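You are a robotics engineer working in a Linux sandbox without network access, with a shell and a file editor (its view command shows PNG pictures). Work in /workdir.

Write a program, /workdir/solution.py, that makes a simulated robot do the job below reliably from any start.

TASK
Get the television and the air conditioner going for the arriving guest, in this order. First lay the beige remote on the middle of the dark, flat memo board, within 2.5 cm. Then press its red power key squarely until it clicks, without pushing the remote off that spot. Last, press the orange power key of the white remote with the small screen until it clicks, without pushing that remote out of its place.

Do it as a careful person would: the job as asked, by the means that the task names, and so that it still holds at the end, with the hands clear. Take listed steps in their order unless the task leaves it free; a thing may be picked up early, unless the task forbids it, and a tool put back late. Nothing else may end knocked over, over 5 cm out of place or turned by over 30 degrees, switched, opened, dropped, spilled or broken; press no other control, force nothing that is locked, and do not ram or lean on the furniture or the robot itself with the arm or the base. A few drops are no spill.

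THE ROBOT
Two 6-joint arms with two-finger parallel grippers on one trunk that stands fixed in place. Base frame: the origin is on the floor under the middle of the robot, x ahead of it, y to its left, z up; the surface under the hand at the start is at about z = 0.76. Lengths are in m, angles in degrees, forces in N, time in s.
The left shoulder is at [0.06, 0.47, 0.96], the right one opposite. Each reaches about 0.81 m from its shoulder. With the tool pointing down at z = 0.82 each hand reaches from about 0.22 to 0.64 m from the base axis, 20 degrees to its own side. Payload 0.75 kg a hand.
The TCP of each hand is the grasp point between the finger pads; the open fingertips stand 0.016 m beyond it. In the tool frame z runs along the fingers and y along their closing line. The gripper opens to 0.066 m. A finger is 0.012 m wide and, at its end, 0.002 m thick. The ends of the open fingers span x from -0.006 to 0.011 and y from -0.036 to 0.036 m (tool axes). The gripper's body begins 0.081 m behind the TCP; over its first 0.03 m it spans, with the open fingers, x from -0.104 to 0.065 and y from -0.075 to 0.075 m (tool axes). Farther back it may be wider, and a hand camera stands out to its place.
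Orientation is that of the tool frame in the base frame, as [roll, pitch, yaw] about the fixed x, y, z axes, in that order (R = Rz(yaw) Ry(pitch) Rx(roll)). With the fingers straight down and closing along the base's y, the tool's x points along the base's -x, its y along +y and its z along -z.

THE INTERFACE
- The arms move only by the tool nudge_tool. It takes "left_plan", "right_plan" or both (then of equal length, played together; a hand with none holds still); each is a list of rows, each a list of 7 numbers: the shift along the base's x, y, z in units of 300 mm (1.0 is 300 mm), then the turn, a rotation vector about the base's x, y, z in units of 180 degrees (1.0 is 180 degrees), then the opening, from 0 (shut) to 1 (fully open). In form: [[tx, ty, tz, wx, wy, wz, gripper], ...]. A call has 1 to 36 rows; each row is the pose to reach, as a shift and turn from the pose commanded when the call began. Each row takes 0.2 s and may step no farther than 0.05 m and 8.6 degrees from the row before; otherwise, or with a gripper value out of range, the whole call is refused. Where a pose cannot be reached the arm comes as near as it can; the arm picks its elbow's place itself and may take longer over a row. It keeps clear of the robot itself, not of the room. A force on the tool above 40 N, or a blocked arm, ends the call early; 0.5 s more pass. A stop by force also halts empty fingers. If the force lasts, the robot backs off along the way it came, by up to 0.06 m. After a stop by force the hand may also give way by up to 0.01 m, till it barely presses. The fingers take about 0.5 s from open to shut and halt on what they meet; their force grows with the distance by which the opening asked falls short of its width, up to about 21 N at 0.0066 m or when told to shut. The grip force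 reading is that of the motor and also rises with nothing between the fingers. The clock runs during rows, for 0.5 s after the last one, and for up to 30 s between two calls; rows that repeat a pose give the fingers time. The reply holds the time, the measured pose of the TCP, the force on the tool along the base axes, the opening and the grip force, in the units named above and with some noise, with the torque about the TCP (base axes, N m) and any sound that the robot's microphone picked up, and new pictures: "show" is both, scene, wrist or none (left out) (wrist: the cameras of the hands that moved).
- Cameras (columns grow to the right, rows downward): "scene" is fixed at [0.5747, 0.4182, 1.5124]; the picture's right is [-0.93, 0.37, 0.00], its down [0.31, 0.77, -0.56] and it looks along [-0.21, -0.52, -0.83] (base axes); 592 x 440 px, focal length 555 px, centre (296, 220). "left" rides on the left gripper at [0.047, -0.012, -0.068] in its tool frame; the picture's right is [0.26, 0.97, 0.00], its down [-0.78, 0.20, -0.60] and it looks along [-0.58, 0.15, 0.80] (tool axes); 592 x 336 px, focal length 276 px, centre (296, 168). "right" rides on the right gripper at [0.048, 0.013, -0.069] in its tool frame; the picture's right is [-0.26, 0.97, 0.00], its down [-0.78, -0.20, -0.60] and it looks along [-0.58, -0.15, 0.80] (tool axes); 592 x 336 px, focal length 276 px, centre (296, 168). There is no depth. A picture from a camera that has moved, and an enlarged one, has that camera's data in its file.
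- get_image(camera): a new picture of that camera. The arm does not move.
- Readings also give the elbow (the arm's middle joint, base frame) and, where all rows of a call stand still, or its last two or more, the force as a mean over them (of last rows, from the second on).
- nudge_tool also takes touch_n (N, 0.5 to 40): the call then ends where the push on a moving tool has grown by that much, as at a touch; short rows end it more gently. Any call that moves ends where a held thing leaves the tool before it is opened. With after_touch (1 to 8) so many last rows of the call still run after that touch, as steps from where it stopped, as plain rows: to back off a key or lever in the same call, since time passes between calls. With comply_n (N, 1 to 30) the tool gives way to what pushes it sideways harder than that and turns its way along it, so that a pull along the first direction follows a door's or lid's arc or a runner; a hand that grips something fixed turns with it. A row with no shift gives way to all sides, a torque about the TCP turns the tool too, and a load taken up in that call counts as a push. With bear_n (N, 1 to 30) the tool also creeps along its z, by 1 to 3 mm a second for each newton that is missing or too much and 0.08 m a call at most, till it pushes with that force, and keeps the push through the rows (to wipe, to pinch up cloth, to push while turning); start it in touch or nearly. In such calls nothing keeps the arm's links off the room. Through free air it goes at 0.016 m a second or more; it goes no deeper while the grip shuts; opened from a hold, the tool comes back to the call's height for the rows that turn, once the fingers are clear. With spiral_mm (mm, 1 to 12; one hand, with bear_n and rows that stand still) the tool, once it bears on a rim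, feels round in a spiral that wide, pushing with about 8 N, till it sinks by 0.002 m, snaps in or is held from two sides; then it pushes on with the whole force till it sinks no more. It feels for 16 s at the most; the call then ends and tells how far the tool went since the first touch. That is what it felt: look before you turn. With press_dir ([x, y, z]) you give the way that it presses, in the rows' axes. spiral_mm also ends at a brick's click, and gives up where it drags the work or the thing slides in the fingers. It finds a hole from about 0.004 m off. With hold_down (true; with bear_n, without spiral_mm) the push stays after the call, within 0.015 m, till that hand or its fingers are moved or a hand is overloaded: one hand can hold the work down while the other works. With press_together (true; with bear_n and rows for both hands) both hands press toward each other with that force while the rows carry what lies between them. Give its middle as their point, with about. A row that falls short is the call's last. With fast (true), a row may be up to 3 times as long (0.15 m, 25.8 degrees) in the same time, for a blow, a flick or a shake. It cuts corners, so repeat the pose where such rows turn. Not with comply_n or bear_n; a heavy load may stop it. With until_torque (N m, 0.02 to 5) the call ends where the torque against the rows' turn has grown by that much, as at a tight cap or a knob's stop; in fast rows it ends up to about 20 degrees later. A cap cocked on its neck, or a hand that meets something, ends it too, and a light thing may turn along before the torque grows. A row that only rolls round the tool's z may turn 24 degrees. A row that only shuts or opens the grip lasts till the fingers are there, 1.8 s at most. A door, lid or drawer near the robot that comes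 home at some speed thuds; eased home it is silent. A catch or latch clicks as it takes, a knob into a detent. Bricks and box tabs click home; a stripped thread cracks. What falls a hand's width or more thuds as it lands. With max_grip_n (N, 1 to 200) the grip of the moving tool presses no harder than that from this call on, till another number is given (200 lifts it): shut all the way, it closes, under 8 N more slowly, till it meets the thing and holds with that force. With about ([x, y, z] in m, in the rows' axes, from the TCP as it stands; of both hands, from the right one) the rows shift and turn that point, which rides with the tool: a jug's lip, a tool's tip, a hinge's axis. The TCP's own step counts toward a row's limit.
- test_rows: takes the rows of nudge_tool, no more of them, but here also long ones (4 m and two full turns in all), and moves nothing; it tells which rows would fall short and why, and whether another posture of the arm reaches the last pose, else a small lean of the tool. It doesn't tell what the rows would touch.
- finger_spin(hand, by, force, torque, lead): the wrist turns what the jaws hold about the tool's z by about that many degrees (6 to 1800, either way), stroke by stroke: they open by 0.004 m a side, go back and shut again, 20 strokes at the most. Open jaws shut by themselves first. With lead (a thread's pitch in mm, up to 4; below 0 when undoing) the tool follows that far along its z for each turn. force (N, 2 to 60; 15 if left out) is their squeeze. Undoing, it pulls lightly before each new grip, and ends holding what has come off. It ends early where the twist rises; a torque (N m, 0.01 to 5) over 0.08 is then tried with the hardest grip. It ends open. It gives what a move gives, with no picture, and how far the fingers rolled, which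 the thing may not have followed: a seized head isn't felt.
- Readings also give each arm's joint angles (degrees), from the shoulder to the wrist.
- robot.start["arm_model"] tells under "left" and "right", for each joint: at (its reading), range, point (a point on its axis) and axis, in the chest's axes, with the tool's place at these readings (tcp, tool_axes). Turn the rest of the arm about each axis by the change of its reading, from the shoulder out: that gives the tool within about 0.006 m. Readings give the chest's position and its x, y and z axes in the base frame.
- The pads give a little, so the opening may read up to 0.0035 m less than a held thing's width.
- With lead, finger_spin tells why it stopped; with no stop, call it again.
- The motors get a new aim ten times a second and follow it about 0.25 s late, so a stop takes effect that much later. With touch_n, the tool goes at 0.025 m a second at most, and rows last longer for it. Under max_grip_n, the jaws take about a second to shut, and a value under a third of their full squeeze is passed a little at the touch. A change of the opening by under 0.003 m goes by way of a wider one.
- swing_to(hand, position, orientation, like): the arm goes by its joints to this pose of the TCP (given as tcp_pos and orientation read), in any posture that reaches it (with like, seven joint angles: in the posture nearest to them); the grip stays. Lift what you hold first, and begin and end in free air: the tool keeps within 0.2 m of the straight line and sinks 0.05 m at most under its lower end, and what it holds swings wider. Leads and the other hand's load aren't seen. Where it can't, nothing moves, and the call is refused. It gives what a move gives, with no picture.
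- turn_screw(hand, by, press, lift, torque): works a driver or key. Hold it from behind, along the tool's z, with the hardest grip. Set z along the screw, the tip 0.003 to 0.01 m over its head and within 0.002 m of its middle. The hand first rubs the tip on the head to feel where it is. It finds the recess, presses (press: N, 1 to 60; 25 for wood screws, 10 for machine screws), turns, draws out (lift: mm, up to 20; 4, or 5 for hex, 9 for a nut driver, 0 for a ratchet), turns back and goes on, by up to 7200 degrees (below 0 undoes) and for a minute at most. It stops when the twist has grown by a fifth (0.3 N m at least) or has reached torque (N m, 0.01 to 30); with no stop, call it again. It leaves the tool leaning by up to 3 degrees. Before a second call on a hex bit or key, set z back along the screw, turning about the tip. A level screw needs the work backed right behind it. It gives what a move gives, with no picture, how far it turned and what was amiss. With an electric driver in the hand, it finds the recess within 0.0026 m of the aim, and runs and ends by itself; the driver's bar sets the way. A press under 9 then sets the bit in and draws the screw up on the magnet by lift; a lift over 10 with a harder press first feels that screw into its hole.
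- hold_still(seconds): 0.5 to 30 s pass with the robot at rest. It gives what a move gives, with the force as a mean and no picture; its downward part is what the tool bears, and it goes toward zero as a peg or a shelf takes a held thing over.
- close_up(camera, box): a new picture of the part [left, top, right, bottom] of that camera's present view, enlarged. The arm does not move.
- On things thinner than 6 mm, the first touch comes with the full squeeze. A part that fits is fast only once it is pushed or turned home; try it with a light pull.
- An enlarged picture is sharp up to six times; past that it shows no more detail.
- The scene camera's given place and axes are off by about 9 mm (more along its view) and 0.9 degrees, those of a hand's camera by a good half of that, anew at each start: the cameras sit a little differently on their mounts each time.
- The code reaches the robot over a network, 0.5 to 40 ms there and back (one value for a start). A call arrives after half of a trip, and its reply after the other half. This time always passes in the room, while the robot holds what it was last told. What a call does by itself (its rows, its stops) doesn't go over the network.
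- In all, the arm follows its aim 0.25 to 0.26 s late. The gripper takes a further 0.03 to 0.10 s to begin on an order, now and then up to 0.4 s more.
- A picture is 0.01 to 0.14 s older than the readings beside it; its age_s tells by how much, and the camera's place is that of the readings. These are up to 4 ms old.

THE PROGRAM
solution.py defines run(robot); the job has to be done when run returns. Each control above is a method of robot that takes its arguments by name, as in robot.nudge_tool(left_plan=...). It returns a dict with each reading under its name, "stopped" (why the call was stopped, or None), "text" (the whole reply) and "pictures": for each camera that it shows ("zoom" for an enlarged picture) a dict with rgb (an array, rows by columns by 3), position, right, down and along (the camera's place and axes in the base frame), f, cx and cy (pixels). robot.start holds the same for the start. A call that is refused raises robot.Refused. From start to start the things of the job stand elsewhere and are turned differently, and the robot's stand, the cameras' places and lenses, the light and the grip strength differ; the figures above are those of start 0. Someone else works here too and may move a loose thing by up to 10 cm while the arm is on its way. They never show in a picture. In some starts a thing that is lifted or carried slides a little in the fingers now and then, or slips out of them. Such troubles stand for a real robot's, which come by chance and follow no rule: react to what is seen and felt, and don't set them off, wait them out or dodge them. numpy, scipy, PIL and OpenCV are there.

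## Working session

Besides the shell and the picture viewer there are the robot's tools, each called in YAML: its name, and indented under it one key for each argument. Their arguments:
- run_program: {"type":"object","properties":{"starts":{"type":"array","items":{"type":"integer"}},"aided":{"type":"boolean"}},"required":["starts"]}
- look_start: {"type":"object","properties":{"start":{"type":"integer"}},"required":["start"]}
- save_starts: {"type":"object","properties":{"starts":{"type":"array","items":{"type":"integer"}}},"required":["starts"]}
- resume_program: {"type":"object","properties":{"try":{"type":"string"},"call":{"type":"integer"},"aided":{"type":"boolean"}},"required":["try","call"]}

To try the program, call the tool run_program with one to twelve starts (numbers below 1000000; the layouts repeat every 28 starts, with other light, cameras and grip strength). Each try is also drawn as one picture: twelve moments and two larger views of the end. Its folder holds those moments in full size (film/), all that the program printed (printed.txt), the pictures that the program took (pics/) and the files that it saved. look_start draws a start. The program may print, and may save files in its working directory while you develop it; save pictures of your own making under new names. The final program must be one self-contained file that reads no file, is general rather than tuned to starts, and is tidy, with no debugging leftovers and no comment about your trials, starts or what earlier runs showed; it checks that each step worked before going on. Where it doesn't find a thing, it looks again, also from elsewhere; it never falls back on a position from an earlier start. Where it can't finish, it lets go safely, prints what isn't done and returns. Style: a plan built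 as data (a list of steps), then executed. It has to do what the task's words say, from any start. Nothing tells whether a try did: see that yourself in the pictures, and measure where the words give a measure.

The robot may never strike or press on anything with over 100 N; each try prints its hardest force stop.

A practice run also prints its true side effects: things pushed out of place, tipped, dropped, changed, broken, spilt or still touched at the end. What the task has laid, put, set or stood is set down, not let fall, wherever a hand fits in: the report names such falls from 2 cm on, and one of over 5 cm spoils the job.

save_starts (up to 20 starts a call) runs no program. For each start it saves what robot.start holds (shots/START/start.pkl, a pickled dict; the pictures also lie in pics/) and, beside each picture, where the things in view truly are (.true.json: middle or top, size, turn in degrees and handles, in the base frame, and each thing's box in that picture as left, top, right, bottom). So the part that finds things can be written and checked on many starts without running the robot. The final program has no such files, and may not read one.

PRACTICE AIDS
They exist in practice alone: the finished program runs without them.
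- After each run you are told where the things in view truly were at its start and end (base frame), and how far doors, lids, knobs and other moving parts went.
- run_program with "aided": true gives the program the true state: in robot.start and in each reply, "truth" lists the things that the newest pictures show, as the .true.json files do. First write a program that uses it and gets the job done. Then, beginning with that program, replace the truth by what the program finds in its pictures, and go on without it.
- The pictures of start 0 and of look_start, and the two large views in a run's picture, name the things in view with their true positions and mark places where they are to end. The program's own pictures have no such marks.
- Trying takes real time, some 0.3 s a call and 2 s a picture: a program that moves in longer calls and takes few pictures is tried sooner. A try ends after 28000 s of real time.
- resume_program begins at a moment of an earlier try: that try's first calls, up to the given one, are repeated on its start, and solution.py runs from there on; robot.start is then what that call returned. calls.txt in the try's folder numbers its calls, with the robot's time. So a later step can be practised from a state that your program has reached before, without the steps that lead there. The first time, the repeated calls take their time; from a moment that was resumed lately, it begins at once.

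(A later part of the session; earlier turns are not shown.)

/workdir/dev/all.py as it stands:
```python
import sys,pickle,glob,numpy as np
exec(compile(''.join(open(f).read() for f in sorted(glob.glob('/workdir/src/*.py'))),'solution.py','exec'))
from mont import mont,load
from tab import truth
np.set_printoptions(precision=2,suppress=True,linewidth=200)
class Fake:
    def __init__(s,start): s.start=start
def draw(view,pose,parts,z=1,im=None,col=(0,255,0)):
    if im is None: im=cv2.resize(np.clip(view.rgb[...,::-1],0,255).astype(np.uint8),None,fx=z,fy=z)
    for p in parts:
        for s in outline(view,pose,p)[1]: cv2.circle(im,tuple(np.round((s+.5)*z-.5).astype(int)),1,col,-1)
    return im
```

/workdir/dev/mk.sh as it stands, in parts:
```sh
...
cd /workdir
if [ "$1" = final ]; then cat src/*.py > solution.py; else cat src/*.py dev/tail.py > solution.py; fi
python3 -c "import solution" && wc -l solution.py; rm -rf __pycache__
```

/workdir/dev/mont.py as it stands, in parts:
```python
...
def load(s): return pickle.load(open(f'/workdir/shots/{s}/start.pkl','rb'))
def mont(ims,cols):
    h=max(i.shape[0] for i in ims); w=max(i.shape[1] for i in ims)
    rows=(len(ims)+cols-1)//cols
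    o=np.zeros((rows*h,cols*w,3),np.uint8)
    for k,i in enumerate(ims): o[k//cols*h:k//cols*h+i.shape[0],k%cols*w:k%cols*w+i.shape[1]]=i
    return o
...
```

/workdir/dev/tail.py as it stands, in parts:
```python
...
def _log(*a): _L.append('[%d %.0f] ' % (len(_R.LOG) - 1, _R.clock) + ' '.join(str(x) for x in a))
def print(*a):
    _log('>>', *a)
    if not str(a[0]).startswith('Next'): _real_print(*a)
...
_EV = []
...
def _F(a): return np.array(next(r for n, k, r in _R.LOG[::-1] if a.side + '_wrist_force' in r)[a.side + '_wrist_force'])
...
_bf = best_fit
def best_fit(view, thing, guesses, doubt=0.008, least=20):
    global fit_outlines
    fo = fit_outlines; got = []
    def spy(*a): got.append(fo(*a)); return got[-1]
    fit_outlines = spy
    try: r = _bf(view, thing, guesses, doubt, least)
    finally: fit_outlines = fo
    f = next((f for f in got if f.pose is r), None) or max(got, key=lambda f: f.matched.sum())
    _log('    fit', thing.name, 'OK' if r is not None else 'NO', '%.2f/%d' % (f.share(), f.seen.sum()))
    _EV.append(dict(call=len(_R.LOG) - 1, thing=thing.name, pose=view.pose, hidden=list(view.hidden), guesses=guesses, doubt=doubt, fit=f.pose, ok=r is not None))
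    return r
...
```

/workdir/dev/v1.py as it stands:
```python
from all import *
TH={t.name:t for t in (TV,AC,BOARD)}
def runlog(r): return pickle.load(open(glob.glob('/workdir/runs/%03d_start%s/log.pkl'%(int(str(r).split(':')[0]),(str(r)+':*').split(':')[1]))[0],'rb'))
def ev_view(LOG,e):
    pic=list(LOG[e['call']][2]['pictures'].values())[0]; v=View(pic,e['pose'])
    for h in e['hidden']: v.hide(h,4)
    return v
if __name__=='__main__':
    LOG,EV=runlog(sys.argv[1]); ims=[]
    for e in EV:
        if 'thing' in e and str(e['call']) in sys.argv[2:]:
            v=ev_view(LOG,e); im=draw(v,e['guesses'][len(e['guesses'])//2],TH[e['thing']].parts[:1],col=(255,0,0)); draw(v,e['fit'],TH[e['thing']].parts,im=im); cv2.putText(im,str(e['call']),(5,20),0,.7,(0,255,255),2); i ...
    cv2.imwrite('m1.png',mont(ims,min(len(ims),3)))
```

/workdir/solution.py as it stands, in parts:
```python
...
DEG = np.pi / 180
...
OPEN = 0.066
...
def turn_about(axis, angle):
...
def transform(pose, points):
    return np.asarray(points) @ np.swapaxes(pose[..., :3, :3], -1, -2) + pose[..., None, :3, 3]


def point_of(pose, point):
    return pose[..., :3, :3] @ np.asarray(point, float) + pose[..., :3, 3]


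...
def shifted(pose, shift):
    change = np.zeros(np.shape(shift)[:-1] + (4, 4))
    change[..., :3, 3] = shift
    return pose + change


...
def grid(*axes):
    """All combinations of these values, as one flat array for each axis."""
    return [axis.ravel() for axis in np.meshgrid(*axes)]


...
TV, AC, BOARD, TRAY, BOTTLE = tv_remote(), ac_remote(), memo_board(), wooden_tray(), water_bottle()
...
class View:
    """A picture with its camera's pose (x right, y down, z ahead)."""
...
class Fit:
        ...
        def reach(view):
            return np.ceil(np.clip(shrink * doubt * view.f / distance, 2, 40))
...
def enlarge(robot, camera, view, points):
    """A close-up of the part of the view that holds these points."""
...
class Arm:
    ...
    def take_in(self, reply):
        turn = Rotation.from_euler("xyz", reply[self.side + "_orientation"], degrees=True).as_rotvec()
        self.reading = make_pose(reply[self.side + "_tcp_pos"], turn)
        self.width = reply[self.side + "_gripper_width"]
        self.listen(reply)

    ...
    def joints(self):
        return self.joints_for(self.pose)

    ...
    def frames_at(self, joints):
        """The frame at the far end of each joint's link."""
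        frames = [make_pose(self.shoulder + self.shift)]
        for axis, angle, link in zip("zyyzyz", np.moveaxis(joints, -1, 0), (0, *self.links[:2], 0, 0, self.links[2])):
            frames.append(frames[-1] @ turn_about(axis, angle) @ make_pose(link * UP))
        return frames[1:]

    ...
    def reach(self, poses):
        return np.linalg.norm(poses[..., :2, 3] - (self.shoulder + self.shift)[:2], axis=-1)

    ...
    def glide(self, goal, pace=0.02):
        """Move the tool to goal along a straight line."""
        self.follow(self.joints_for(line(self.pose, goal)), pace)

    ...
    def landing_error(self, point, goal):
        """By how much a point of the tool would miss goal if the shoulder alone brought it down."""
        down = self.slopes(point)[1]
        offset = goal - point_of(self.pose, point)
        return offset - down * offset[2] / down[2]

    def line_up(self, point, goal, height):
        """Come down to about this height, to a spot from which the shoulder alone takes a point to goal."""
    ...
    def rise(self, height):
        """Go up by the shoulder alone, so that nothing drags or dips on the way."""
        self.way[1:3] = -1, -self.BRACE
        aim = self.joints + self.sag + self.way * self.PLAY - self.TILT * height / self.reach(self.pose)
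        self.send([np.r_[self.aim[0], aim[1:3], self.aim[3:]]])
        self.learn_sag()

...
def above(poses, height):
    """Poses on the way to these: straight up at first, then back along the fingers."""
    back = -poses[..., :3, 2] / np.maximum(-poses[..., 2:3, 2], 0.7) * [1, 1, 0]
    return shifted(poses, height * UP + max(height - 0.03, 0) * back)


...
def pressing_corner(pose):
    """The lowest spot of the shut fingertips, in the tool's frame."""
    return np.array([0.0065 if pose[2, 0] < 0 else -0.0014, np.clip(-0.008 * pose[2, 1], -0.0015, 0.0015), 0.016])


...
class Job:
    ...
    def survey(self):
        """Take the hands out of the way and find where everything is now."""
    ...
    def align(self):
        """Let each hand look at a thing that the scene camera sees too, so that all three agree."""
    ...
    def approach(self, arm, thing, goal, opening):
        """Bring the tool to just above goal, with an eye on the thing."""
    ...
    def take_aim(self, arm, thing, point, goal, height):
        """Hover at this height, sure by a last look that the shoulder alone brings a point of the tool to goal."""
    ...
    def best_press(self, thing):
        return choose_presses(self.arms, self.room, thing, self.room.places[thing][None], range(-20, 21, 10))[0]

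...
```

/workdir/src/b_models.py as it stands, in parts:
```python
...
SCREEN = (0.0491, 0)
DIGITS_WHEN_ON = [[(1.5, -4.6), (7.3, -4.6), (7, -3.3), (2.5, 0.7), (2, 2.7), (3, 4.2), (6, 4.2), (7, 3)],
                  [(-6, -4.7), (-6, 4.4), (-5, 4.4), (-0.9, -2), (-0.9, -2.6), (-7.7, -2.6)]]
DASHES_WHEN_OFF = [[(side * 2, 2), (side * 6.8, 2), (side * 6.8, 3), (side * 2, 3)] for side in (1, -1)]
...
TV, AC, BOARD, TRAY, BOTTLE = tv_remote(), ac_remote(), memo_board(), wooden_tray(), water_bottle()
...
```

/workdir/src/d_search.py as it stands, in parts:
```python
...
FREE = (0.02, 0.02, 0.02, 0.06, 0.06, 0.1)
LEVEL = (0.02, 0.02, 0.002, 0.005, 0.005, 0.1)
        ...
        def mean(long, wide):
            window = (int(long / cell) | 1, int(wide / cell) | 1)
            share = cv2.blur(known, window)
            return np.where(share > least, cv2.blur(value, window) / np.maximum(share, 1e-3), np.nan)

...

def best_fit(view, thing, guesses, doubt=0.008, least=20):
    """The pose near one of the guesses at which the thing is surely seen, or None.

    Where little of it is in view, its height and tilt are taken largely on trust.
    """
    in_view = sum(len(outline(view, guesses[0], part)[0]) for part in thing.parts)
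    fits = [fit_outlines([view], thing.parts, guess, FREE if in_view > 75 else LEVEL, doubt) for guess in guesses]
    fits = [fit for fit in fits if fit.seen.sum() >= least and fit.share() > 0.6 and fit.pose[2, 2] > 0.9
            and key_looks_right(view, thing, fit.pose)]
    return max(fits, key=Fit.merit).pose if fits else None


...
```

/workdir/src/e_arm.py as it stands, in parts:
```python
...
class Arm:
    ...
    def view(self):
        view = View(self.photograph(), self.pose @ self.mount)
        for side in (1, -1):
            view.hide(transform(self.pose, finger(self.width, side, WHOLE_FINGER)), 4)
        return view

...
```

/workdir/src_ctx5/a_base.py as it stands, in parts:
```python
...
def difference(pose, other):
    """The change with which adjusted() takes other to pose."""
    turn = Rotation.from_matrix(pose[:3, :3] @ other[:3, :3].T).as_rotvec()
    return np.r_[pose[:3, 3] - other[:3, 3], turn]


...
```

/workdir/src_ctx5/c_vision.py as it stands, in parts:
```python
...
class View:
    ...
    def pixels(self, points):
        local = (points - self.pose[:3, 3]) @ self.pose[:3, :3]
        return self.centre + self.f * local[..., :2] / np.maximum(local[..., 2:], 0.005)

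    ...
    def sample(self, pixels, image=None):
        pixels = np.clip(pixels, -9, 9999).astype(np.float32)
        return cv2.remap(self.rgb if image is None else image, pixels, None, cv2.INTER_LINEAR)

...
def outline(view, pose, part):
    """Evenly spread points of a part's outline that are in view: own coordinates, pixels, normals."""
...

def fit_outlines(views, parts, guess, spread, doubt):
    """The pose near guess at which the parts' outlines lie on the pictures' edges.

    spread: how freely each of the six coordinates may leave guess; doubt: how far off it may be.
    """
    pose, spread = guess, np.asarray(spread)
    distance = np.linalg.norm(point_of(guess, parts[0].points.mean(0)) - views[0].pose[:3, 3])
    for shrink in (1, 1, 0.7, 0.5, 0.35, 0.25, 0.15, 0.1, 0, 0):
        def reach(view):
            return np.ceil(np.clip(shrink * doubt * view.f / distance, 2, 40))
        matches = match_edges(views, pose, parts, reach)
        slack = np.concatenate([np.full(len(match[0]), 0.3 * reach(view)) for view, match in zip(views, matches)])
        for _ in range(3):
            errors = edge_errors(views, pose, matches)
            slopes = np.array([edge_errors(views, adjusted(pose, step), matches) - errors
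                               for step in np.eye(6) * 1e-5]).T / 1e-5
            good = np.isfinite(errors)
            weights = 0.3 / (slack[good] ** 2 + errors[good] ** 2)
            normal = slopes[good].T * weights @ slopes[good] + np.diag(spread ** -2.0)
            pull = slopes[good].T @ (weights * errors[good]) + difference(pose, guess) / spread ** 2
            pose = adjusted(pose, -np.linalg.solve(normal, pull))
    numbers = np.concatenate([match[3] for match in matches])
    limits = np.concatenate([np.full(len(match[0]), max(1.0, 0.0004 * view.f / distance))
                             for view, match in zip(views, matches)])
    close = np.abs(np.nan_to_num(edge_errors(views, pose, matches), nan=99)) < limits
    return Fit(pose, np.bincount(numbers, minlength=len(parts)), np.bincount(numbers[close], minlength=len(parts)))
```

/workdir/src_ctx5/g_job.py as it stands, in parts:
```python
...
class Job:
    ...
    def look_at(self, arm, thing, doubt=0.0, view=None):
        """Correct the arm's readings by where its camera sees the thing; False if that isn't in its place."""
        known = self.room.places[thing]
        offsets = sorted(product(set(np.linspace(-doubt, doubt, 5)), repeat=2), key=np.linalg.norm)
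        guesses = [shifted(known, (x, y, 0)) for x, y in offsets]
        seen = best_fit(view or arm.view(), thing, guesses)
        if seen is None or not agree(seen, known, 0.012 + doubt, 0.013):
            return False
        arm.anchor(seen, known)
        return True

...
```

```bash
cd /workdir; python3 - <<'E'
p='src/c_vision.py'; s=open(p).read()
s=s.replace('''def fit_outlines(views, parts, guess, spread, doubt):
    """The pose near guess at which the parts' outlines lie on the pictures' edges.

    spread: how freely each of the six coordinates may leave guess; doubt: how far off it may be.
    """
    pose, spread = guess, np.asarray(spread)
''','''def fit_outlines(views, parts, guess, spread, doubt, expected=None):
    """The pose near guess at which the parts' outlines lie on the pictures' edges.

    doubt: how far off guess may be. What the edges leave open is taken from the expected pose (else from guess);
    spread tells how freely each of the six coordinates may leave that.
    """
    pose, spread = guess, np.asarray(spread)
    expected = guess if expected is None else expected
''').replace("difference(pose, guess) / spread","difference(pose, expected) / spread")
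open(p,'w').write(s)
p='src/d_search.py'; s=open(p).read()
s=s.replace("def best_fit(view, thing, guesses, doubt=0.008, least=20):","def best_fit(view, thing, guesses, doubt=0.008, least=20, expected=None):")
s=s.replace('''    fits = [fit_outlines([view], thing.parts, guess, FREE if in_view > 75 else LEVEL, doubt) for guess in guesses]
''','''    spread = FREE if in_view > 75 else LEVEL
    fits = [fit_outlines([view], thing.parts, guess, spread, doubt, expected) for guess in guesses]
''')
open(p,'w').write(s)
p='src/g_job.py'; s=open(p).read()
s=s.replace("seen = best_fit(view or arm.view(), thing, guesses)","seen = best_fit(view or arm.view(), thing, guesses, expected=known)")
open(p,'w').write(s)
p='dev/tail.py'; s=open(p).read()
s=s.replace("doubt=0.008, least=20):","doubt=0.008, least=20, expected=None):").replace("_bf(view, thing, guesses, doubt, least)","_bf(view, thing, guesses, doubt, least, expected)")
open(p,'w').write(s)
E
cat > /tmp/q.py <<'E'
import sys; sys.path.insert(0,'/workdir/dev')
from v1 import *
np.set_printoptions(precision=1)
for d in sorted(glob.glob('/workdir/runs/02[13]*_start*/log.pkl')):
    LOG,EV=pickle.load(open(d,'rb'))
    for e in EV:
        if e.get('thing')=='memo board' and LOG[e['call']][0]=='get_image' and len(e['guesses'])>5:
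            v=ev_view(LOG,e); k=e['guesses'][0]
            p=best_fit(v,BOARD,e['guesses'],expected=k)
            print(d.split('/')[-2],e['call'],sum(len(outline(v,k,q)[0]) for q in BOARD.parts),e['ok'] and difference(e['fit'],k)[:3]*1e3,p is not None and difference(p,k)[:3]*1e3)
E
cd dev; python3 /tmp/q.py
```

```text
021_start35 49 36 False [-16.5  -6.7  -0.2]
021_start35 94 37 False False
021_start35 139 36 False False
021_start35 183 36 False [-9.9 -0.3 -5.4]
021_start35 225 36 False False
021_start35 268 38 [-8.2 -0.6 -7. ] [-8.3 -0.6 -7. ]
021_start36 88 31 [2.2 1.6 1.1] [2.2 1.6 1.1]
021_start37 128 30 [-1.3  4.   2.9] [-1.2  3.9  3. ]
021_start38 45 32 [-1.1 -1.4 -2.5] [-1.1 -1.4 -2.5]
021_start39 46 27 [ 7.4  0.1 -1.6] [ 7.3  0.1 -1.6]
021_start40 47 28 [ 3.6  1.6 -1.9] [ 3.5  1.6 -1.9]
021_start41 89 26 [3.7 1.6 1. ] [3.5 1.6 1. ]
021_start42 49 25 [ 4.4 -1.3  0.2] [ 4.2 -1.4  0.2]
021_start43 47 33 [ 4.8  3.2 -0.4] [ 0.5 -0.4 -0.5]
021_start45 54 28 [5.8 2.7 0.2] [5.7 2.7 0.2]
023_start46 89 28 [-1.4  1.4  0. ] [0.1 1.2 0. ]
023_start47 50 29 [-1.4  5.3  3.9] [-1.3  5.2  4.1]
023_start48 50 35 [ 0.9 -0.8 -3.8] [ 0.9 -0.8 -3.8]
023_start49 74 28 [-5.2  0.5 -2.8] [-5.2  0.5 -2.8]
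023_start50 46 31 [-6.6 -0.7 -1.1] [ 0.1 -0.7 -1. ]
023_start51 138 31 False False
023_start52 80 27 [3.3 3.4 0.6] [4.  1.2 0.7]
023_start53 46 24 [7.5 3.1 0.5] [7.4 3.  0.4]
023_start54 47 26 [2.7 1.1 1.5] [2.7 1.1 1.4]
023_start55 48 22 [-10.1 -11.6   0.6] [-0.6  3.1  0.6]
023_start55 90 32 [ 7.9 13.   0.8] [-0.1  0.2  0.7]
023_start55 131 20 [ 7.5 13.2  1. ] [-0.6  0.4  1. ]
023_start55 173 30 [3.1 5.9 0.1] [-0.4  0.3  0.1]
```

```bash
cd /workdir; cat > dev/tail_press.py <<'E'
_STRATS = [('cur', 0.016, (1/3, 2/3, 1), 0.015, False), ('two', 0.016, (.5, 1), 0.015, False), ('acc', 0.016, (.3, 1), 0.015, False),
           ('one6', 0.006, (1,), 0.015, False), ('onefast', 0.010, (1,), 0.015, True)]
_POSES = [((10, 14, 18), (0,)), ((10, 14), (-20, -15, 15, 20))]
_ROUNDS, _N = 6, 4
def _options(leans, rolls):
    lean, roll, yaw = grid(leans, rolls, range(0, 360, 15))
    turns = turn_about("z", yaw * DEG) @ turn_about("x", roll * DEG) @ turn_about("y", np.pi - lean * DEG)
    return shifted(turns, [-point_of(turn, pressing_corner(turn)) for turn in turns]), lean, roll
def _rows(arm, aims, fast):
    aims = list(aims) + [aims[-1]] * 2
    start, *poses = arm.frames_at(np.array([arm.aim, *aims]))[-1]
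    plan = [[*(difference(pose, start) / np.repeat([0.3, np.pi], 3)).tolist(), arm.opening / OPEN] for pose in poses]
    reply = arm.robot.nudge_tool(**{arm.side + "_plan": plan}, show="none", **({'fast': True} if fast else {}))
    arm.take_in(reply); arm.aim = aims[-1]
    if reply['stopped']: arm.aim = arm.joints; arm.way = np.zeros(6)
    return bool(reply['stopped'])
def _run(robot):
    global pointing_options
    job = Job(robot); job.survey(); job.align()
    thing = AC
    for _k in range(_ROUNDS):
        job.survey()
        variant = _POSES[_k % len(_POSES)]
        pointing_options = lambda rolls: _options(*variant)
        cost, arm, tool = job.best_press(thing)
        if not np.isfinite(cost): _log('EXP unreachable'); continue
        corner, key = pressing_corner(tool), point_of(job.room.places[thing], thing.key)
        job.approach(arm, thing, tool, 0)
        scene = View(robot.start['pictures']['scene'], job.scene_pose)
        _shot = lambda: (enlarge(robot, 'scene', scene, transform(job.room.places[AC], AC.parts[0].points)).pose, len(robot.LOG) - 1)
        _EV.append(dict(call=0, reset=job.room.places[AC], state=job.screen_is_on))
        for name, hover, profile, depth, fast in _STRATS * _N:
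            try:
                if arm.joints[2] < 26 * DEG: break
                job.take_aim(arm, thing, corner, key, 0.01)
                if hover < 0.012: arm.line_up(corner, key, hover)
                n0 = len(robot.LOG); h = point_of(arm.pose, corner)[2] - key[2]; F0 = _F(arm); err0 = arm.landing_error(corner, key)
                dq = arm.TILT * (h + depth) / arm.reach(arm.pose)
                stop = _rows(arm, [arm.aim + dq * s for s in profile], fast)
                err = arm.landing_error(corner, key); deep = point_of(arm.pose, corner)[2] - key[2]; F = _F(arm); q = arm.joints
                n1 = len(robot.LOG)
                arm.rise(0.025)
                arm.glide(above(tool, 0.028))
                s2 = _shot()
                heard = [sum(str(r.get('heard')).count('click') for n, k, r in part) for part in (robot.LOG[n0:n1], robot.LOG[n1:])]
                _EV.append(dict(call=len(robot.LOG) - 1, exp=(name, _k % len(_POSES)), heard=heard, shot=s2, place=job.room.places[AC], err=err, err0=err0, depth=deep, F=F, F0=F0, h=h, stop=stop, q=q, tool=tool))
            except Setback as e:
                _log('EXP aim failed', e); break
    job.survey()
E
cat src/*.py dev/tail.py dev/tail_press.py > solution.py; python3 -c "import solution"; rm -rf __pycache__
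```

```text
(no output)
```

run_program:
  starts: [28,31,49,51]

```text
start 28: the program ran to its end; ended at 1407 s after 1200 calls; force stops 4, the hardest at 40 N; side effects: none; picture: runs/024_start28/film.png
truly, at the start (base frame, m): TV remote middle [0.542, -0.139, 0.768], turned 90.0 degrees; memo board middle [0.561, 0.012, 0.764], turned -174.0 degrees; air conditioner power key middle [0.513, 0.213, 0.778], slid to -0.0 (shut 0.0, open 0.002); air conditioner remote middle [0.483, 0.204, 0.769], turned 89.0 degrees; lid middle [0.35, 0.22, 0.931], turned 70.0 degrees; lid middle [0.345, 0.29, 0.931], turned 85.0 degrees; water bottle middle [0.35, 0.22, 0.847], turned 70.0 degrees; lid middle [0.35, 0.36, 0.931], turned 100.0 degrees; water bottle middle [0.345, 0.29, 0.847], turned 85.0 degrees; night light middle [0.315, 0.06, 0.835], turned 90.0 degrees; water bottle middle [0.35, 0.36, 0.847], turned 100.0 degrees; cooler key middle [0.475, 0.195, 0.778], slid to -0.0 (shut 0.0, open 0.002); warmer key middle [0.475, 0.214, 0.778], slid to -0.0 (shut 0.0, open 0.002); lid middle [0.345, 0.43, 0.931], turned 115.0 degrees; fan speed key middle [0.494, 0.194, 0.778], slid to -0.0 (shut 0.0, open 0.002); swing key middle [0.494, 0.213, 0.778], slid to -0.0 (shut 0.0, open 0.002)
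truly, at the end (base frame, m): TV remote middle [0.542, -0.139, 0.768], turned 90.0 degrees; memo board middle [0.561, 0.012, 0.764], turned -174.0 degrees; TV power key middle [0.605, -0.15, 0.776], slid to -0.0 (shut 0.0, open 0.002); air conditioner power key middle [0.552, 0.184, 0.778], slid to -0.0 (shut 0.0, open 0.002); air conditioner remote middle [0.521, 0.177, 0.769], turned 85.0 degrees; lid middle [0.345, 0.43, 0.931], turned 115.0 degrees; lid middle [0.35, 0.36, 0.931], turned 100.0 degrees; lid middle [0.345, 0.29, 0.931], turned 85.0 degrees; lid middle [0.355, 0.54, 0.867], turned 90.0 degrees; water bottle middle [0.345, 0.43, 0.847], turned 115.0 degrees; water bottle middle [0.35, 0.36, 0.847], turned 100.0 degrees; lid middle [0.35, 0.22, 0.931], turned 70.0 degrees; tea tin middle [0.355, 0.54, 0.816], turned 90.0 degrees; water bottle middle [0.345, 0.29, 0.847], turned 85.0 degrees; water bottle middle [0.35, 0.22, 0.847], turned 70.0 degrees; mug middle [0.42, 0.67, 0.807], turned 60.0 degrees
truly, parts that move: air conditioner power key slides from 0 (shut) to 2 (open) mm: -0 at the start, -0 to 1.5 on the way, -0 at the end; cooler key slides from 0 (shut) to 2 (open) mm: -0 at the start, -0 to -0 on the way, -0 at the end; warmer key slides from 0 (shut) to 2 (open) mm: -0 at the start, -0 to -0 on the way, -0 at the end; fan speed key slides from 0 (shut) to 2 (open) mm: -0 at the start, -0 to -0 on the way, -0 at the end; swing key slides from 0 (shut) to 2 (open) mm: -0 at the start, -0 to -0 on the way, -0 at the end; TV power key slides from 0 (shut) to 2 (open) mm: -0 at the start, -0 to -0 on the way, -0 at the end; TV remote key 1 slides from 0 (shut) to 2 (open) mm: -0 at the start, -0 to -0 on the way, -0 at the end; volume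 down key slides from 0 (shut) to 2 (open) mm: -0 at the start, -0 to -0 on the way, -0 at the end

start 31: the program ran to its end; ended at 1204 s after 1027 calls; force stops 4, the hardest at 40 N; side effects: ac remote was pushed out of place; picture: runs/024_start31/film.png
truly, at the start (base frame, m): TV remote middle [0.442, -0.185, 0.768], turned 90.0 degrees; memo board middle [0.424, -0.035, 0.764], turned 179.0 degrees; TV power key middle [0.505, -0.196, 0.776], slid to -0.0 (shut 0.0, open 0.002); air conditioner power key middle [0.543, 0.091, 0.778], slid to -0.0 (shut 0.0, open 0.002); air conditioner remote middle [0.573, 0.081, 0.769], turned -125.0 degrees; lid middle [0.35, 0.17, 0.931], turned 70.0 degrees; lid middle [0.345, 0.24, 0.931], turned 85.0 degrees; water bottle middle [0.35, 0.17, 0.847], turned 70.0 degrees; night light middle [0.315, 0.01, 0.835], turned 90.0 degrees; lid middle [0.35, 0.31, 0.931], turned 100.0 degrees; water bottle middle [0.345, 0.24, 0.847], turned 85.0 degrees; TV remote key 9 middle [0.423, -0.197, 0.776], slid to -0.0 (shut 0.0, open 0.002); TV remote key 6 middle [0.44, -0.197, 0.776], slid to -0.0 (shut 0.0, open 0.002); TV remote key 3 middle [0.457, -0.197, 0.776], slid to -0.0 (shut 0.0, open 0.002); TV remote key 8 middle [0.423, -0.185, 0.776], slid to -0.0 (shut 0.0, open 0.002); TV remote key 5 middle [0.44, -0.185, 0.776], slid to -0.0 (shut 0.0, open 0.002)
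truly, at the end (base frame, m): TV remote middle [0.442, -0.185, 0.768], turned 90.0 degrees; memo board middle [0.424, -0.035, 0.764], turned 179.0 degrees; air conditioner power key middle [0.59, 0.072, 0.778], slid to -0.0 (shut 0.0, open 0.002); air conditioner remote middle [0.62, 0.061, 0.769], turned -127.0 degrees; lid middle [0.35, 0.31, 0.931], turned 100.0 degrees; lid middle [0.345, 0.24, 0.931], turned 85.0 degrees; water bottle middle [0.345, 0.38, 0.847], turned 115.0 degrees; water bottle middle [0.35, 0.31, 0.847], turned 100.0 degrees; lid middle [0.35, 0.17, 0.931], turned 70.0 degrees; water bottle middle [0.345, 0.24, 0.847], turned 85.0 degrees; water bottle middle [0.35, 0.17, 0.847], turned 70.0 degrees; wooden tray middle [0.46, -0.465, 0.791], turned 90.0 degrees
truly, parts that move: TV power key slides from 0 (shut) to 2 (open) mm: -0 at the start, -0 to -0 on the way, -0 at the end; air conditioner power key slides from 0 (shut) to 2 (open) mm: -0 at the start, -0 to 1.5 on the way, -0 at the end; TV remote key 9 slides from 0 (shut) to 2 (open) mm: -0 at the start, -0 to -0 on the way, -0 at the end; TV remote key 6 slides from 0 (shut) to 2 (open) mm: -0 at the start, -0 to -0 on the way, -0 at the end; TV remote key 3 slides from 0 (shut) to 2 (open) mm: -0 at the start, -0 to -0 on the way, -0 at the end; TV remote key 8 slides from 0 (shut) to 2 (open) mm: -0 at the start, -0 to -0 on the way, -0 at the end; TV remote key 5 slides from 0 (shut) to 2 (open) mm: -0 at the start, -0 to -0 on the way, -0 at the end; display light key slides from 0 (shut) to 2 (open) mm: -0 at the start, -0 to -0 on the way, -0 at the end

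start 49: the program ran to its end; ended at 533 s after 437 calls; force stops 0; side effects: none; picture: runs/024_start49/film.png
truly, at the start (base frame, m): TV remote middle [0.582, -0.163, 0.768], turned 90.0 degrees; memo board middle [0.53, -0.018, 0.764], turned 99.0 degrees; air conditioner power key middle [0.567, 0.12, 0.778], slid to -0.0 (shut 0.0, open 0.002); air conditioner remote middle [0.574, 0.151, 0.769], turned -30.0 degrees; lid middle [0.4, 0.22, 0.931], turned 70.0 degrees; lid middle [0.395, 0.29, 0.931], turned 85.0 degrees; night light middle [0.365, 0.06, 0.835], turned 90.0 degrees; water bottle middle [0.4, 0.22, 0.847], turned 70.0 degrees; lid middle [0.4, 0.36, 0.931], turned 100.0 degrees; water bottle middle [0.395, 0.29, 0.847], turned 85.0 degrees; water bottle middle [0.4, 0.36, 0.847], turned 100.0 degrees; lid middle [0.395, 0.43, 0.931], turned 115.0 degrees; sleep key middle [0.54, 0.111, 0.778], slid to -0.0 (shut 0.0, open 0.002); mode key middle [0.551, 0.13, 0.778], slid to -0.0 (shut 0.0, open 0.002); display light key middle [0.557, 0.102, 0.778], slid to -0.0 (shut 0.0, open 0.002); fan speed key middle [0.56, 0.146, 0.778], slid to -0.0 (shut 0.0, open 0.002)
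truly, at the end (base frame, m): TV remote middle [0.582, -0.163, 0.768], turned 90.0 degrees; memo board middle [0.53, -0.018, 0.764], turned 99.0 degrees; air conditioner power key middle [0.587, 0.106, 0.778], slid to -0.0 (shut 0.0, open 0.002); air conditioner remote middle [0.594, 0.137, 0.769], turned -30.0 degrees; lid middle [0.395, 0.43, 0.931], turned 115.0 degrees; lid middle [0.4, 0.36, 0.931], turned 100.0 degrees; lid middle [0.405, 0.54, 0.867], turned 90.0 degrees; lid middle [0.395, 0.29, 0.931], turned 85.0 degrees; water bottle middle [0.395, 0.43, 0.847], turned 115.0 degrees; water bottle middle [0.4, 0.36, 0.847], turned 100.0 degrees; tea tin middle [0.405, 0.54, 0.816], turned 90.0 degrees; lid middle [0.4, 0.22, 0.931], turned 70.0 degrees; water bottle middle [0.395, 0.29, 0.847], turned 85.0 degrees; water bottle middle [0.4, 0.22, 0.847], turned 70.0 degrees
truly, parts that move: air conditioner power key slides from 0 (shut) to 2 (open) mm: -0 at the start, -0 to 1.5 on the way, -0 at the end; sleep key slides from 0 (shut) to 2 (open) mm: -0 at the start, -0 to -0 on the way, -0 at the end; mode key slides from 0 (shut) to 2 (open) mm: -0 at the start, -0 to -0 on the way, -0 at the end; display light key slides from 0 (shut) to 2 (open) mm: -0 at the start, -0 to -0 on the way, -0 at the end; fan speed key slides from 0 (shut) to 2 (open) mm: -0 at the start, -0 to -0 on the way, -0 at the end; TV power key slides from 0 (shut) to 2 (open) mm: -0 at the start, -0 to -0 on the way, -0 at the end; TV remote key 0 slides from 0 (shut) to 2 (open) mm: -0 at the start, -0 to -0 on the way, -0 at the end; TV remote key 7 slides from 0 (shut) to 2 (open) mm: -0 at the start, -0 to -0 on the way, -0 at the end

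start 51: the program ran to its end; ended at 1088 s after 935 calls; force stops 2, the hardest at 40 N; side effects: ac remote was pushed out of place; picture: runs/024_start51/film.png
truly, at the start (base frame, m): TV remote middle [0.539, -0.173, 0.768], turned 90.0 degrees; memo board middle [0.511, 0.007, 0.764], turned -179.0 degrees; TV power key middle [0.602, -0.184, 0.776], slid to -0.0 (shut 0.0, open 0.002); air conditioner power key middle [0.455, 0.153, 0.778], slid to -0.0 (shut 0.0, open 0.002); air conditioner remote middle [0.486, 0.157, 0.769], turned -100.0 degrees; lid middle [0.35, 0.22, 0.931], turned 70.0 degrees; night light middle [0.315, 0.06, 0.835], turned 90.0 degrees; lid middle [0.345, 0.29, 0.931], turned 85.0 degrees; water bottle middle [0.35, 0.22, 0.847], turned 70.0 degrees; TV remote key 0 middle [0.503, -0.173, 0.776], slid to -0.0 (shut 0.0, open 0.002); lid middle [0.35, 0.36, 0.931], turned 100.0 degrees; water bottle middle [0.345, 0.29, 0.847], turned 85.0 degrees; display light key middle [0.434, 0.157, 0.778], slid to -0.0 (shut 0.0, open 0.002); wooden tray middle [0.46, -0.415, 0.791], turned 90.0 degrees; sleep key middle [0.437, 0.175, 0.778], slid to -0.0 (shut 0.0, open 0.002); mode key middle [0.458, 0.172, 0.778], slid to -0.0 (shut 0.0, open 0.002)
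truly, at the end (base frame, m): TV remote middle [0.539, -0.173, 0.768], turned 90.0 degrees; memo board middle [0.511, 0.007, 0.764], turned -179.0 degrees; TV power key middle [0.602, -0.184, 0.776], slid to -0.0 (shut 0.0, open 0.002); air conditioner power key middle [0.444, 0.217, 0.778], slid to -0.0 (shut 0.0, open 0.002); air conditioner remote middle [0.475, 0.223, 0.769], turned -96.0 degrees; lid middle [0.35, 0.36, 0.931], turned 100.0 degrees; lid middle [0.345, 0.29, 0.931], turned 85.0 degrees; water bottle middle [0.345, 0.43, 0.847], turned 115.0 degrees; water bottle middle [0.35, 0.36, 0.847], turned 100.0 degrees; lid middle [0.35, 0.22, 0.931], turned 70.0 degrees; water bottle middle [0.345, 0.29, 0.847], turned 85.0 degrees; water bottle middle [0.35, 0.22, 0.847], turned 70.0 degrees; wooden tray middle [0.46, -0.415, 0.791], turned 90.0 degrees; plain slipper middle [0.5, 0.402, 0.775]
truly, parts that move: TV power key slides from 0 (shut) to 2 (open) mm: -0 at the start, -0 to -0 on the way, -0 at the end; air conditioner power key slides from 0 (shut) to 2 (open) mm: -0 at the start, -0 to 1.5 on the way, -0 at the end; TV remote key 0 slides from 0 (shut) to 2 (open) mm: -0 at the start, -0 to -0 on the way, -0 at the end; display light key slides from 0 (shut) to 2 (open) mm: -0 at the start, -0 to -0 on the way, -0 at the end; sleep key slides from 0 (shut) to 2 (open) mm: -0 at the start, -0 to -0 on the way, -0 at the end; mode key slides from 0 (shut) to 2 (open) mm: -0 at the start, -0 to -0 on the way, -0 at the end; swing key slides from 0 (shut) to 2 (open) mm: -0 at the start, -0 to -0 on the way, -0 at the end; fan speed key slides from 0 (shut) to 2 (open) mm: -0 at the start, -0 to -0 on the way, -0 at the end
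```

```bash
cd /workdir/dev; cat > /tmp/q.py <<'E'
import sys; sys.path.insert(0,'/workdir/dev')
from v1 import *
ims=[]
for run,call in (('23:53',46),('23:51',138),('23:49',74),('21:39',46),('21:35',49),('21:45',54)):
    LOG,EV=runlog(run)
    for e in EV:
        if e.get('thing')=='memo board' and e['call']==call:
            v=ev_view(LOG,e); im=draw(v,e['guesses'][0],BOARD.parts,col=(255,0,0)); draw(v,e['fit'],BOARD.parts,im=im); cv2.putText(im,run,(5,20),0,.7,(0,255,255),2); ims.append(im)
cv2.imwrite('m1.png',mont(ims,3))
E
python3 /tmp/q.py
```

```text
(no output)
```

View /workdir/dev/m1.png

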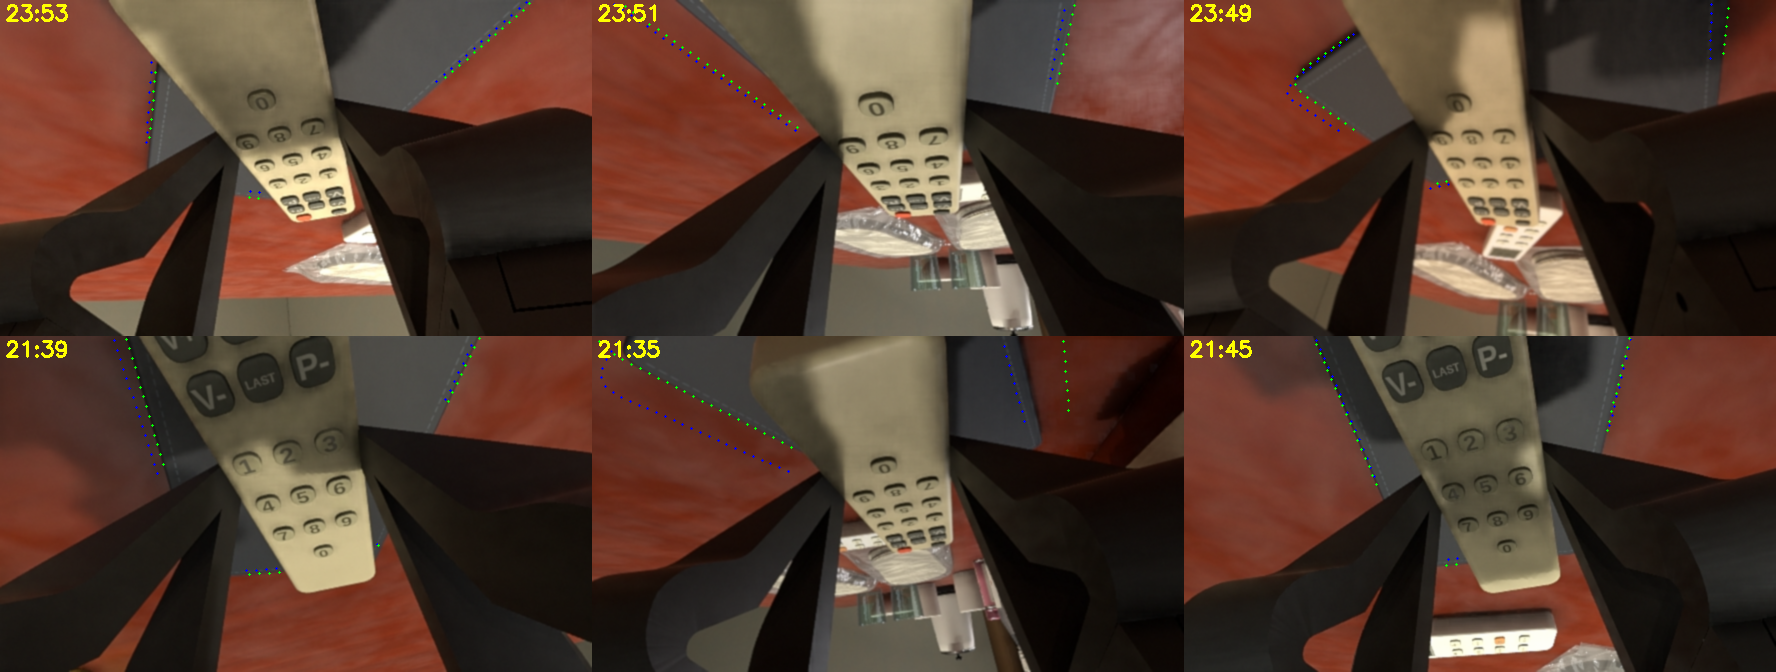

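```bash
cd /workdir/dev; cat > x8.py <<'E'
from v1 import *
import collections
def _tm(strokes):
    d=np.zeros((97,97),np.float32); cv2.polylines(d,[np.int32(np.round(np.multiply(s,4)+48)) for s in strokes],False,1,7)
    return (cv2.GaussianBlur(d,(0,0),2)-cv2.GaussianBlur(d,(0,0),7))[19:-19,9:-9]
T=_tm(DIGITS_WHEN_ON),_tm(DASHES_WHEN_OFF)
def read(v,place):
    best=(0,0)
    for turn in (0,-4,4):
        p=place@turn_about('z',turn*DEG)
        across,along=np.meshgrid(*[np.arange(-140,141)*0.00025]*2)
        sh=-v.sample(v.pixels(transform(p,np.dstack([along,across,0*along])+(*SCREEN,AC.size[2])))).mean(-1)
        b=cv2.GaussianBlur(sh,(0,0),2)-cv2.GaussianBlur(sh,(0,0),7)
        sc=[cv2.matchTemplate(b,t,cv2.TM_CCOEFF_NORMED).max() for t in T]
        if max(sc)>max(best): best=sc
    return None if max(best)<.75 else bool(best[0]>best[1])
def load_rows(runs):
    rows=[]
    for r in runs:
        LOG,EV=runlog(r); state=None
        for e in EV:
            if 'reset' in e: state=e['state']
            if 'exp' in e:
                pose,call=e['shot']; s=read(View(LOG[call][2]['pictures']['zoom'],pose),e['place'])
                t='?' if s is None or state is None else 'T' if s!=state else '-'; state=s
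                e=dict(e,run=r,code='%d%d%s%s'%(*e['heard'],t,'!'*e['stop'])); e['bad']=e['code'][:3] not in ('10T','10?'); rows.append(e)
    return rows
if __name__=='__main__':
    rows=load_rows(sys.argv[1:]); tab=collections.defaultdict(list)
    for e in rows: tab[e['exp']].append(e)
    for k,v in sorted(tab.items()):
        print(k,'n',len(v),'bad',sum(e['bad'] for e in v),'stop',sum(e['stop'] for e in v),'unk',sum('?' in e['code'] for e in v),'h %.1f'%np.mean([e['h']*1e3 for e in v]),[e['run'][3:]+':'+e['code'] for e in v if e['bad'] or e['stop']])
    pickle.dump(rows,open('/tmp/rows.pkl','wb'))
E
python3 x8.py 24:28 24:31 24:49 24:51; grep -h EXP ../runs/024*/log.txt | cut -c1-100
```

```text
('acc', 0) n 30 bad 0 stop 1 unk 10 h 15.2 ['28:10?!']
('acc', 1) n 40 bad 0 stop 1 unk 6 h 15.8 ['31:10T!']
('cur', 0) n 31 bad 2 stop 0 unk 9 h 15.1 ['31:20-', '51:20T']
('cur', 1) n 40 bad 0 stop 0 unk 4 h 15.6 []
('one6', 0) n 30 bad 1 stop 1 unk 10 h 6.2 ['31:46T!']
('one6', 1) n 40 bad 1 stop 0 unk 5 h 6.1 ['31:20-']
('onefast', 0) n 30 bad 1 stop 3 unk 10 h 10.7 ['28:40-!', '28:10?!', '28:10?!']
('onefast', 1) n 40 bad 0 stop 0 unk 6 h 10.7 []
('two', 0) n 31 bad 3 stop 3 unk 10 h 15.2 ['28:20T', '31:10T!', '51:10-', '51:30?!', '51:10T!']
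('two', 1) n 40 bad 0 stop 0 unk 5 h 15.6 []
[817 934] EXP unreachable
[421 485] EXP unreachable
[425 485] EXP unreachable
[429 485] EXP unreachable
[433 485] EXP unreachable
[144 186] EXP aim failed the white remote isn't where it was
[351 416] EXP unreachable
```

```bash
cd /workdir/dev; cat > /tmp/q.py <<'E'
import pickle,numpy as np,collections
rows=pickle.load(open('/tmp/rows.pkl','rb'))
np.set_printoptions(precision=1,suppress=True,linewidth=200)
t=collections.defaultdict(list)
for e in rows:
    T=e['tool']; roll=np.degrees(np.arcsin(T[2,1])); lean=np.degrees(np.arctan2(-T[2,0],-T[2,2]))
    t[(e['run'],round(lean),round(roll),round(np.degrees(np.arctan2(T[1,1],T[0,1]))))].append(e)
for k,v in t.items():
    print(k,len(v),'bad',sum(e['bad'] for e in v),'stop',sum(e['stop'] for e in v),'q',np.degrees(np.mean([e['q'] for e in v],0)),'err',np.mean([e['err'][:2] for e in v],0)*1e3,'max %.1f'%max(np.linalg.norm(e['err'])*1e3 for e in v),'depth %.1f'%np.mean([e['depth']*1e3 for e in v]),'F %.0f'%np.mean([np.linalg.norm(e['F']) for e in v]))
E
python3 /tmp/q.py
```

```text
('24:28', 10, 0, 60) 60 bad 2 stop 4 q [-28.6  55.7  62.1  -2.7  53.9   1.6] err [-0.1 -0.2] max 2.9 depth -1.2 F 17
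('24:28', 10, -15, 75) 60 bad 0 stop 0 q [-23.8  55.7  63.5 -19.1  51.2  -1.8] err [-0.1  0.2] max 2.5 depth -1.3 F 16
('24:31', 14, 0, 45) 20 bad 2 stop 1 q [-39.7  69.3  36.1   4.3  61.7  10.8] err [ 0.  -0.3] max 2.6 depth -0.7 F 17
('24:31', 10, -15, 105) 20 bad 1 stop 1 q [-39.   65.1  45.7   5.1  50.9 -50.4] err [-0.6 -0. ] max 2.0 depth -0.6 F 16
('24:31', 18, 0, 60) 20 bad 0 stop 1 q [-40.3  69.   37.5   9.1  55.7  -6.8] err [-0.2 -0.2] max 2.1 depth -0.4 F 16
('24:31', 10, 20, 0) 20 bad 0 stop 0 q [-41.2  68.8  39.1  11.4  51.   53.2] err [ 0.  -0.1] max 1.7 depth -1.0 F 17
('24:31', 14, -20, 105) 20 bad 0 stop 0 q [-38.5  69.4  38.6   5.   47.2 -50.8] err [-0.2 -0.2] max 2.9 depth -0.4 F 19
('24:49', 18, 0, 60) 20 bad 0 stop 0 q [-33.4  68.   39.1  -0.9  58.   -6.2] err [-0.4  0.1] max 2.6 depth 0.2 F 20
('24:49', 14, 15, 15) 20 bad 0 stop 0 q [-34.2  69.4  37.    0.4  56.6  39.4] err [-0.5  0.4] max 3.0 depth -0.1 F 23
('24:51', 10, 0, 30) 12 bad 2 stop 1 q [-38.8  48.6  76.   -3.4  44.2  21. ] err [-0.3  0.3] max 1.6 depth -1.9 F 18
('24:51', 10, -15, -60) 40 bad 0 stop 0 q [-34.3  54.1  67.1  -0.7  74.  112.4] err [-0.3  0. ] max 2.7 depth -1.7 F 18
('24:51', 18, 0, -30) 20 bad 1 stop 1 q [-27.   44.8  84.7 -20.6  51.  102.4] err [-0.3 -0. ] max 2.3 depth -1.3 F 19
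('24:51', 10, -15, -45) 20 bad 0 stop 0 q [-32.   55.   65.3  -5.8  73.9 101.4] err [-0.1  0.3] max 2.5 depth -1.8 F 17
```

```bash
cd /workdir/dev; cat > /tmp/q.py <<'E'
import sys; sys.path.insert(0,'/workdir/dev')
from v1 import *
LOG,EV=runlog('23:48')
sc=[i for i,(n,k,r) in enumerate(LOG) if n=='get_image' and k['camera']=='scene']; print(sc)
g=lambda i:list(LOG[i][2]['pictures'].values())[0]['rgb'][...,::-1].copy()
a,b=sc[2],sc[3]
ims=[g(a),g(b),np.clip(4*np.abs(g(a).astype(int)-g(b)),0,255).astype(np.uint8),g(a+1),g(b+1),np.clip(4*np.abs(g(a+1).astype(int)-g(b+1)),0,255).astype(np.uint8)]
cv2.imwrite('m1.png',mont(ims,3))
print(sorted({t['name'] for n,k,r in LOG for t in r.get('truth',[])}))
print([t for t in LOG[b][2]['truth'] if 'TV' in t['name']][:2])
E
python3 /tmp/q.py
```

```text
[3, 18, 64, 86, 107]
['TV menu key', 'TV mute key', 'TV power key', 'TV remote', 'TV remote key 0', 'TV remote key 1', 'TV remote key 2', 'TV remote key 3', 'TV remote key 4', 'TV remote key 5', 'TV remote key 6', 'TV remote key 7', 'TV remote key 8', 'TV remote key 9', 'air conditioner power key', 'air conditioner remote', 'channel down key', 'channel up key', 'cooler key', 'display light key', 'fan speed key', 'last channel key', 'lid', 'memo board', 'mode key', 'mug', 'night light', 'sleep key', 'sponge', 'swing key', 'tea tin', 'volume down key', 'volume up key', 'warmer key', 'water bottle']
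[{'name': 'TV remote', 'centre': [0.434, 0.014, 0.775], 'size': [0.038, 0.146, 0.016], 'yaw': 142.0, 'tilt': 0, 'foot_top_z': [0.767, 0.783]}, {'name': 'TV power key', 'centre': [0.481, 0.057, 0.784], 'handles': [[0.481, 0.057, 0.785]], 'moves': 'slides', 'axis': [0.0, 0.0, -1.0], 'now': -0.0, 'shut_open': [0.0, 0.002]}]
```

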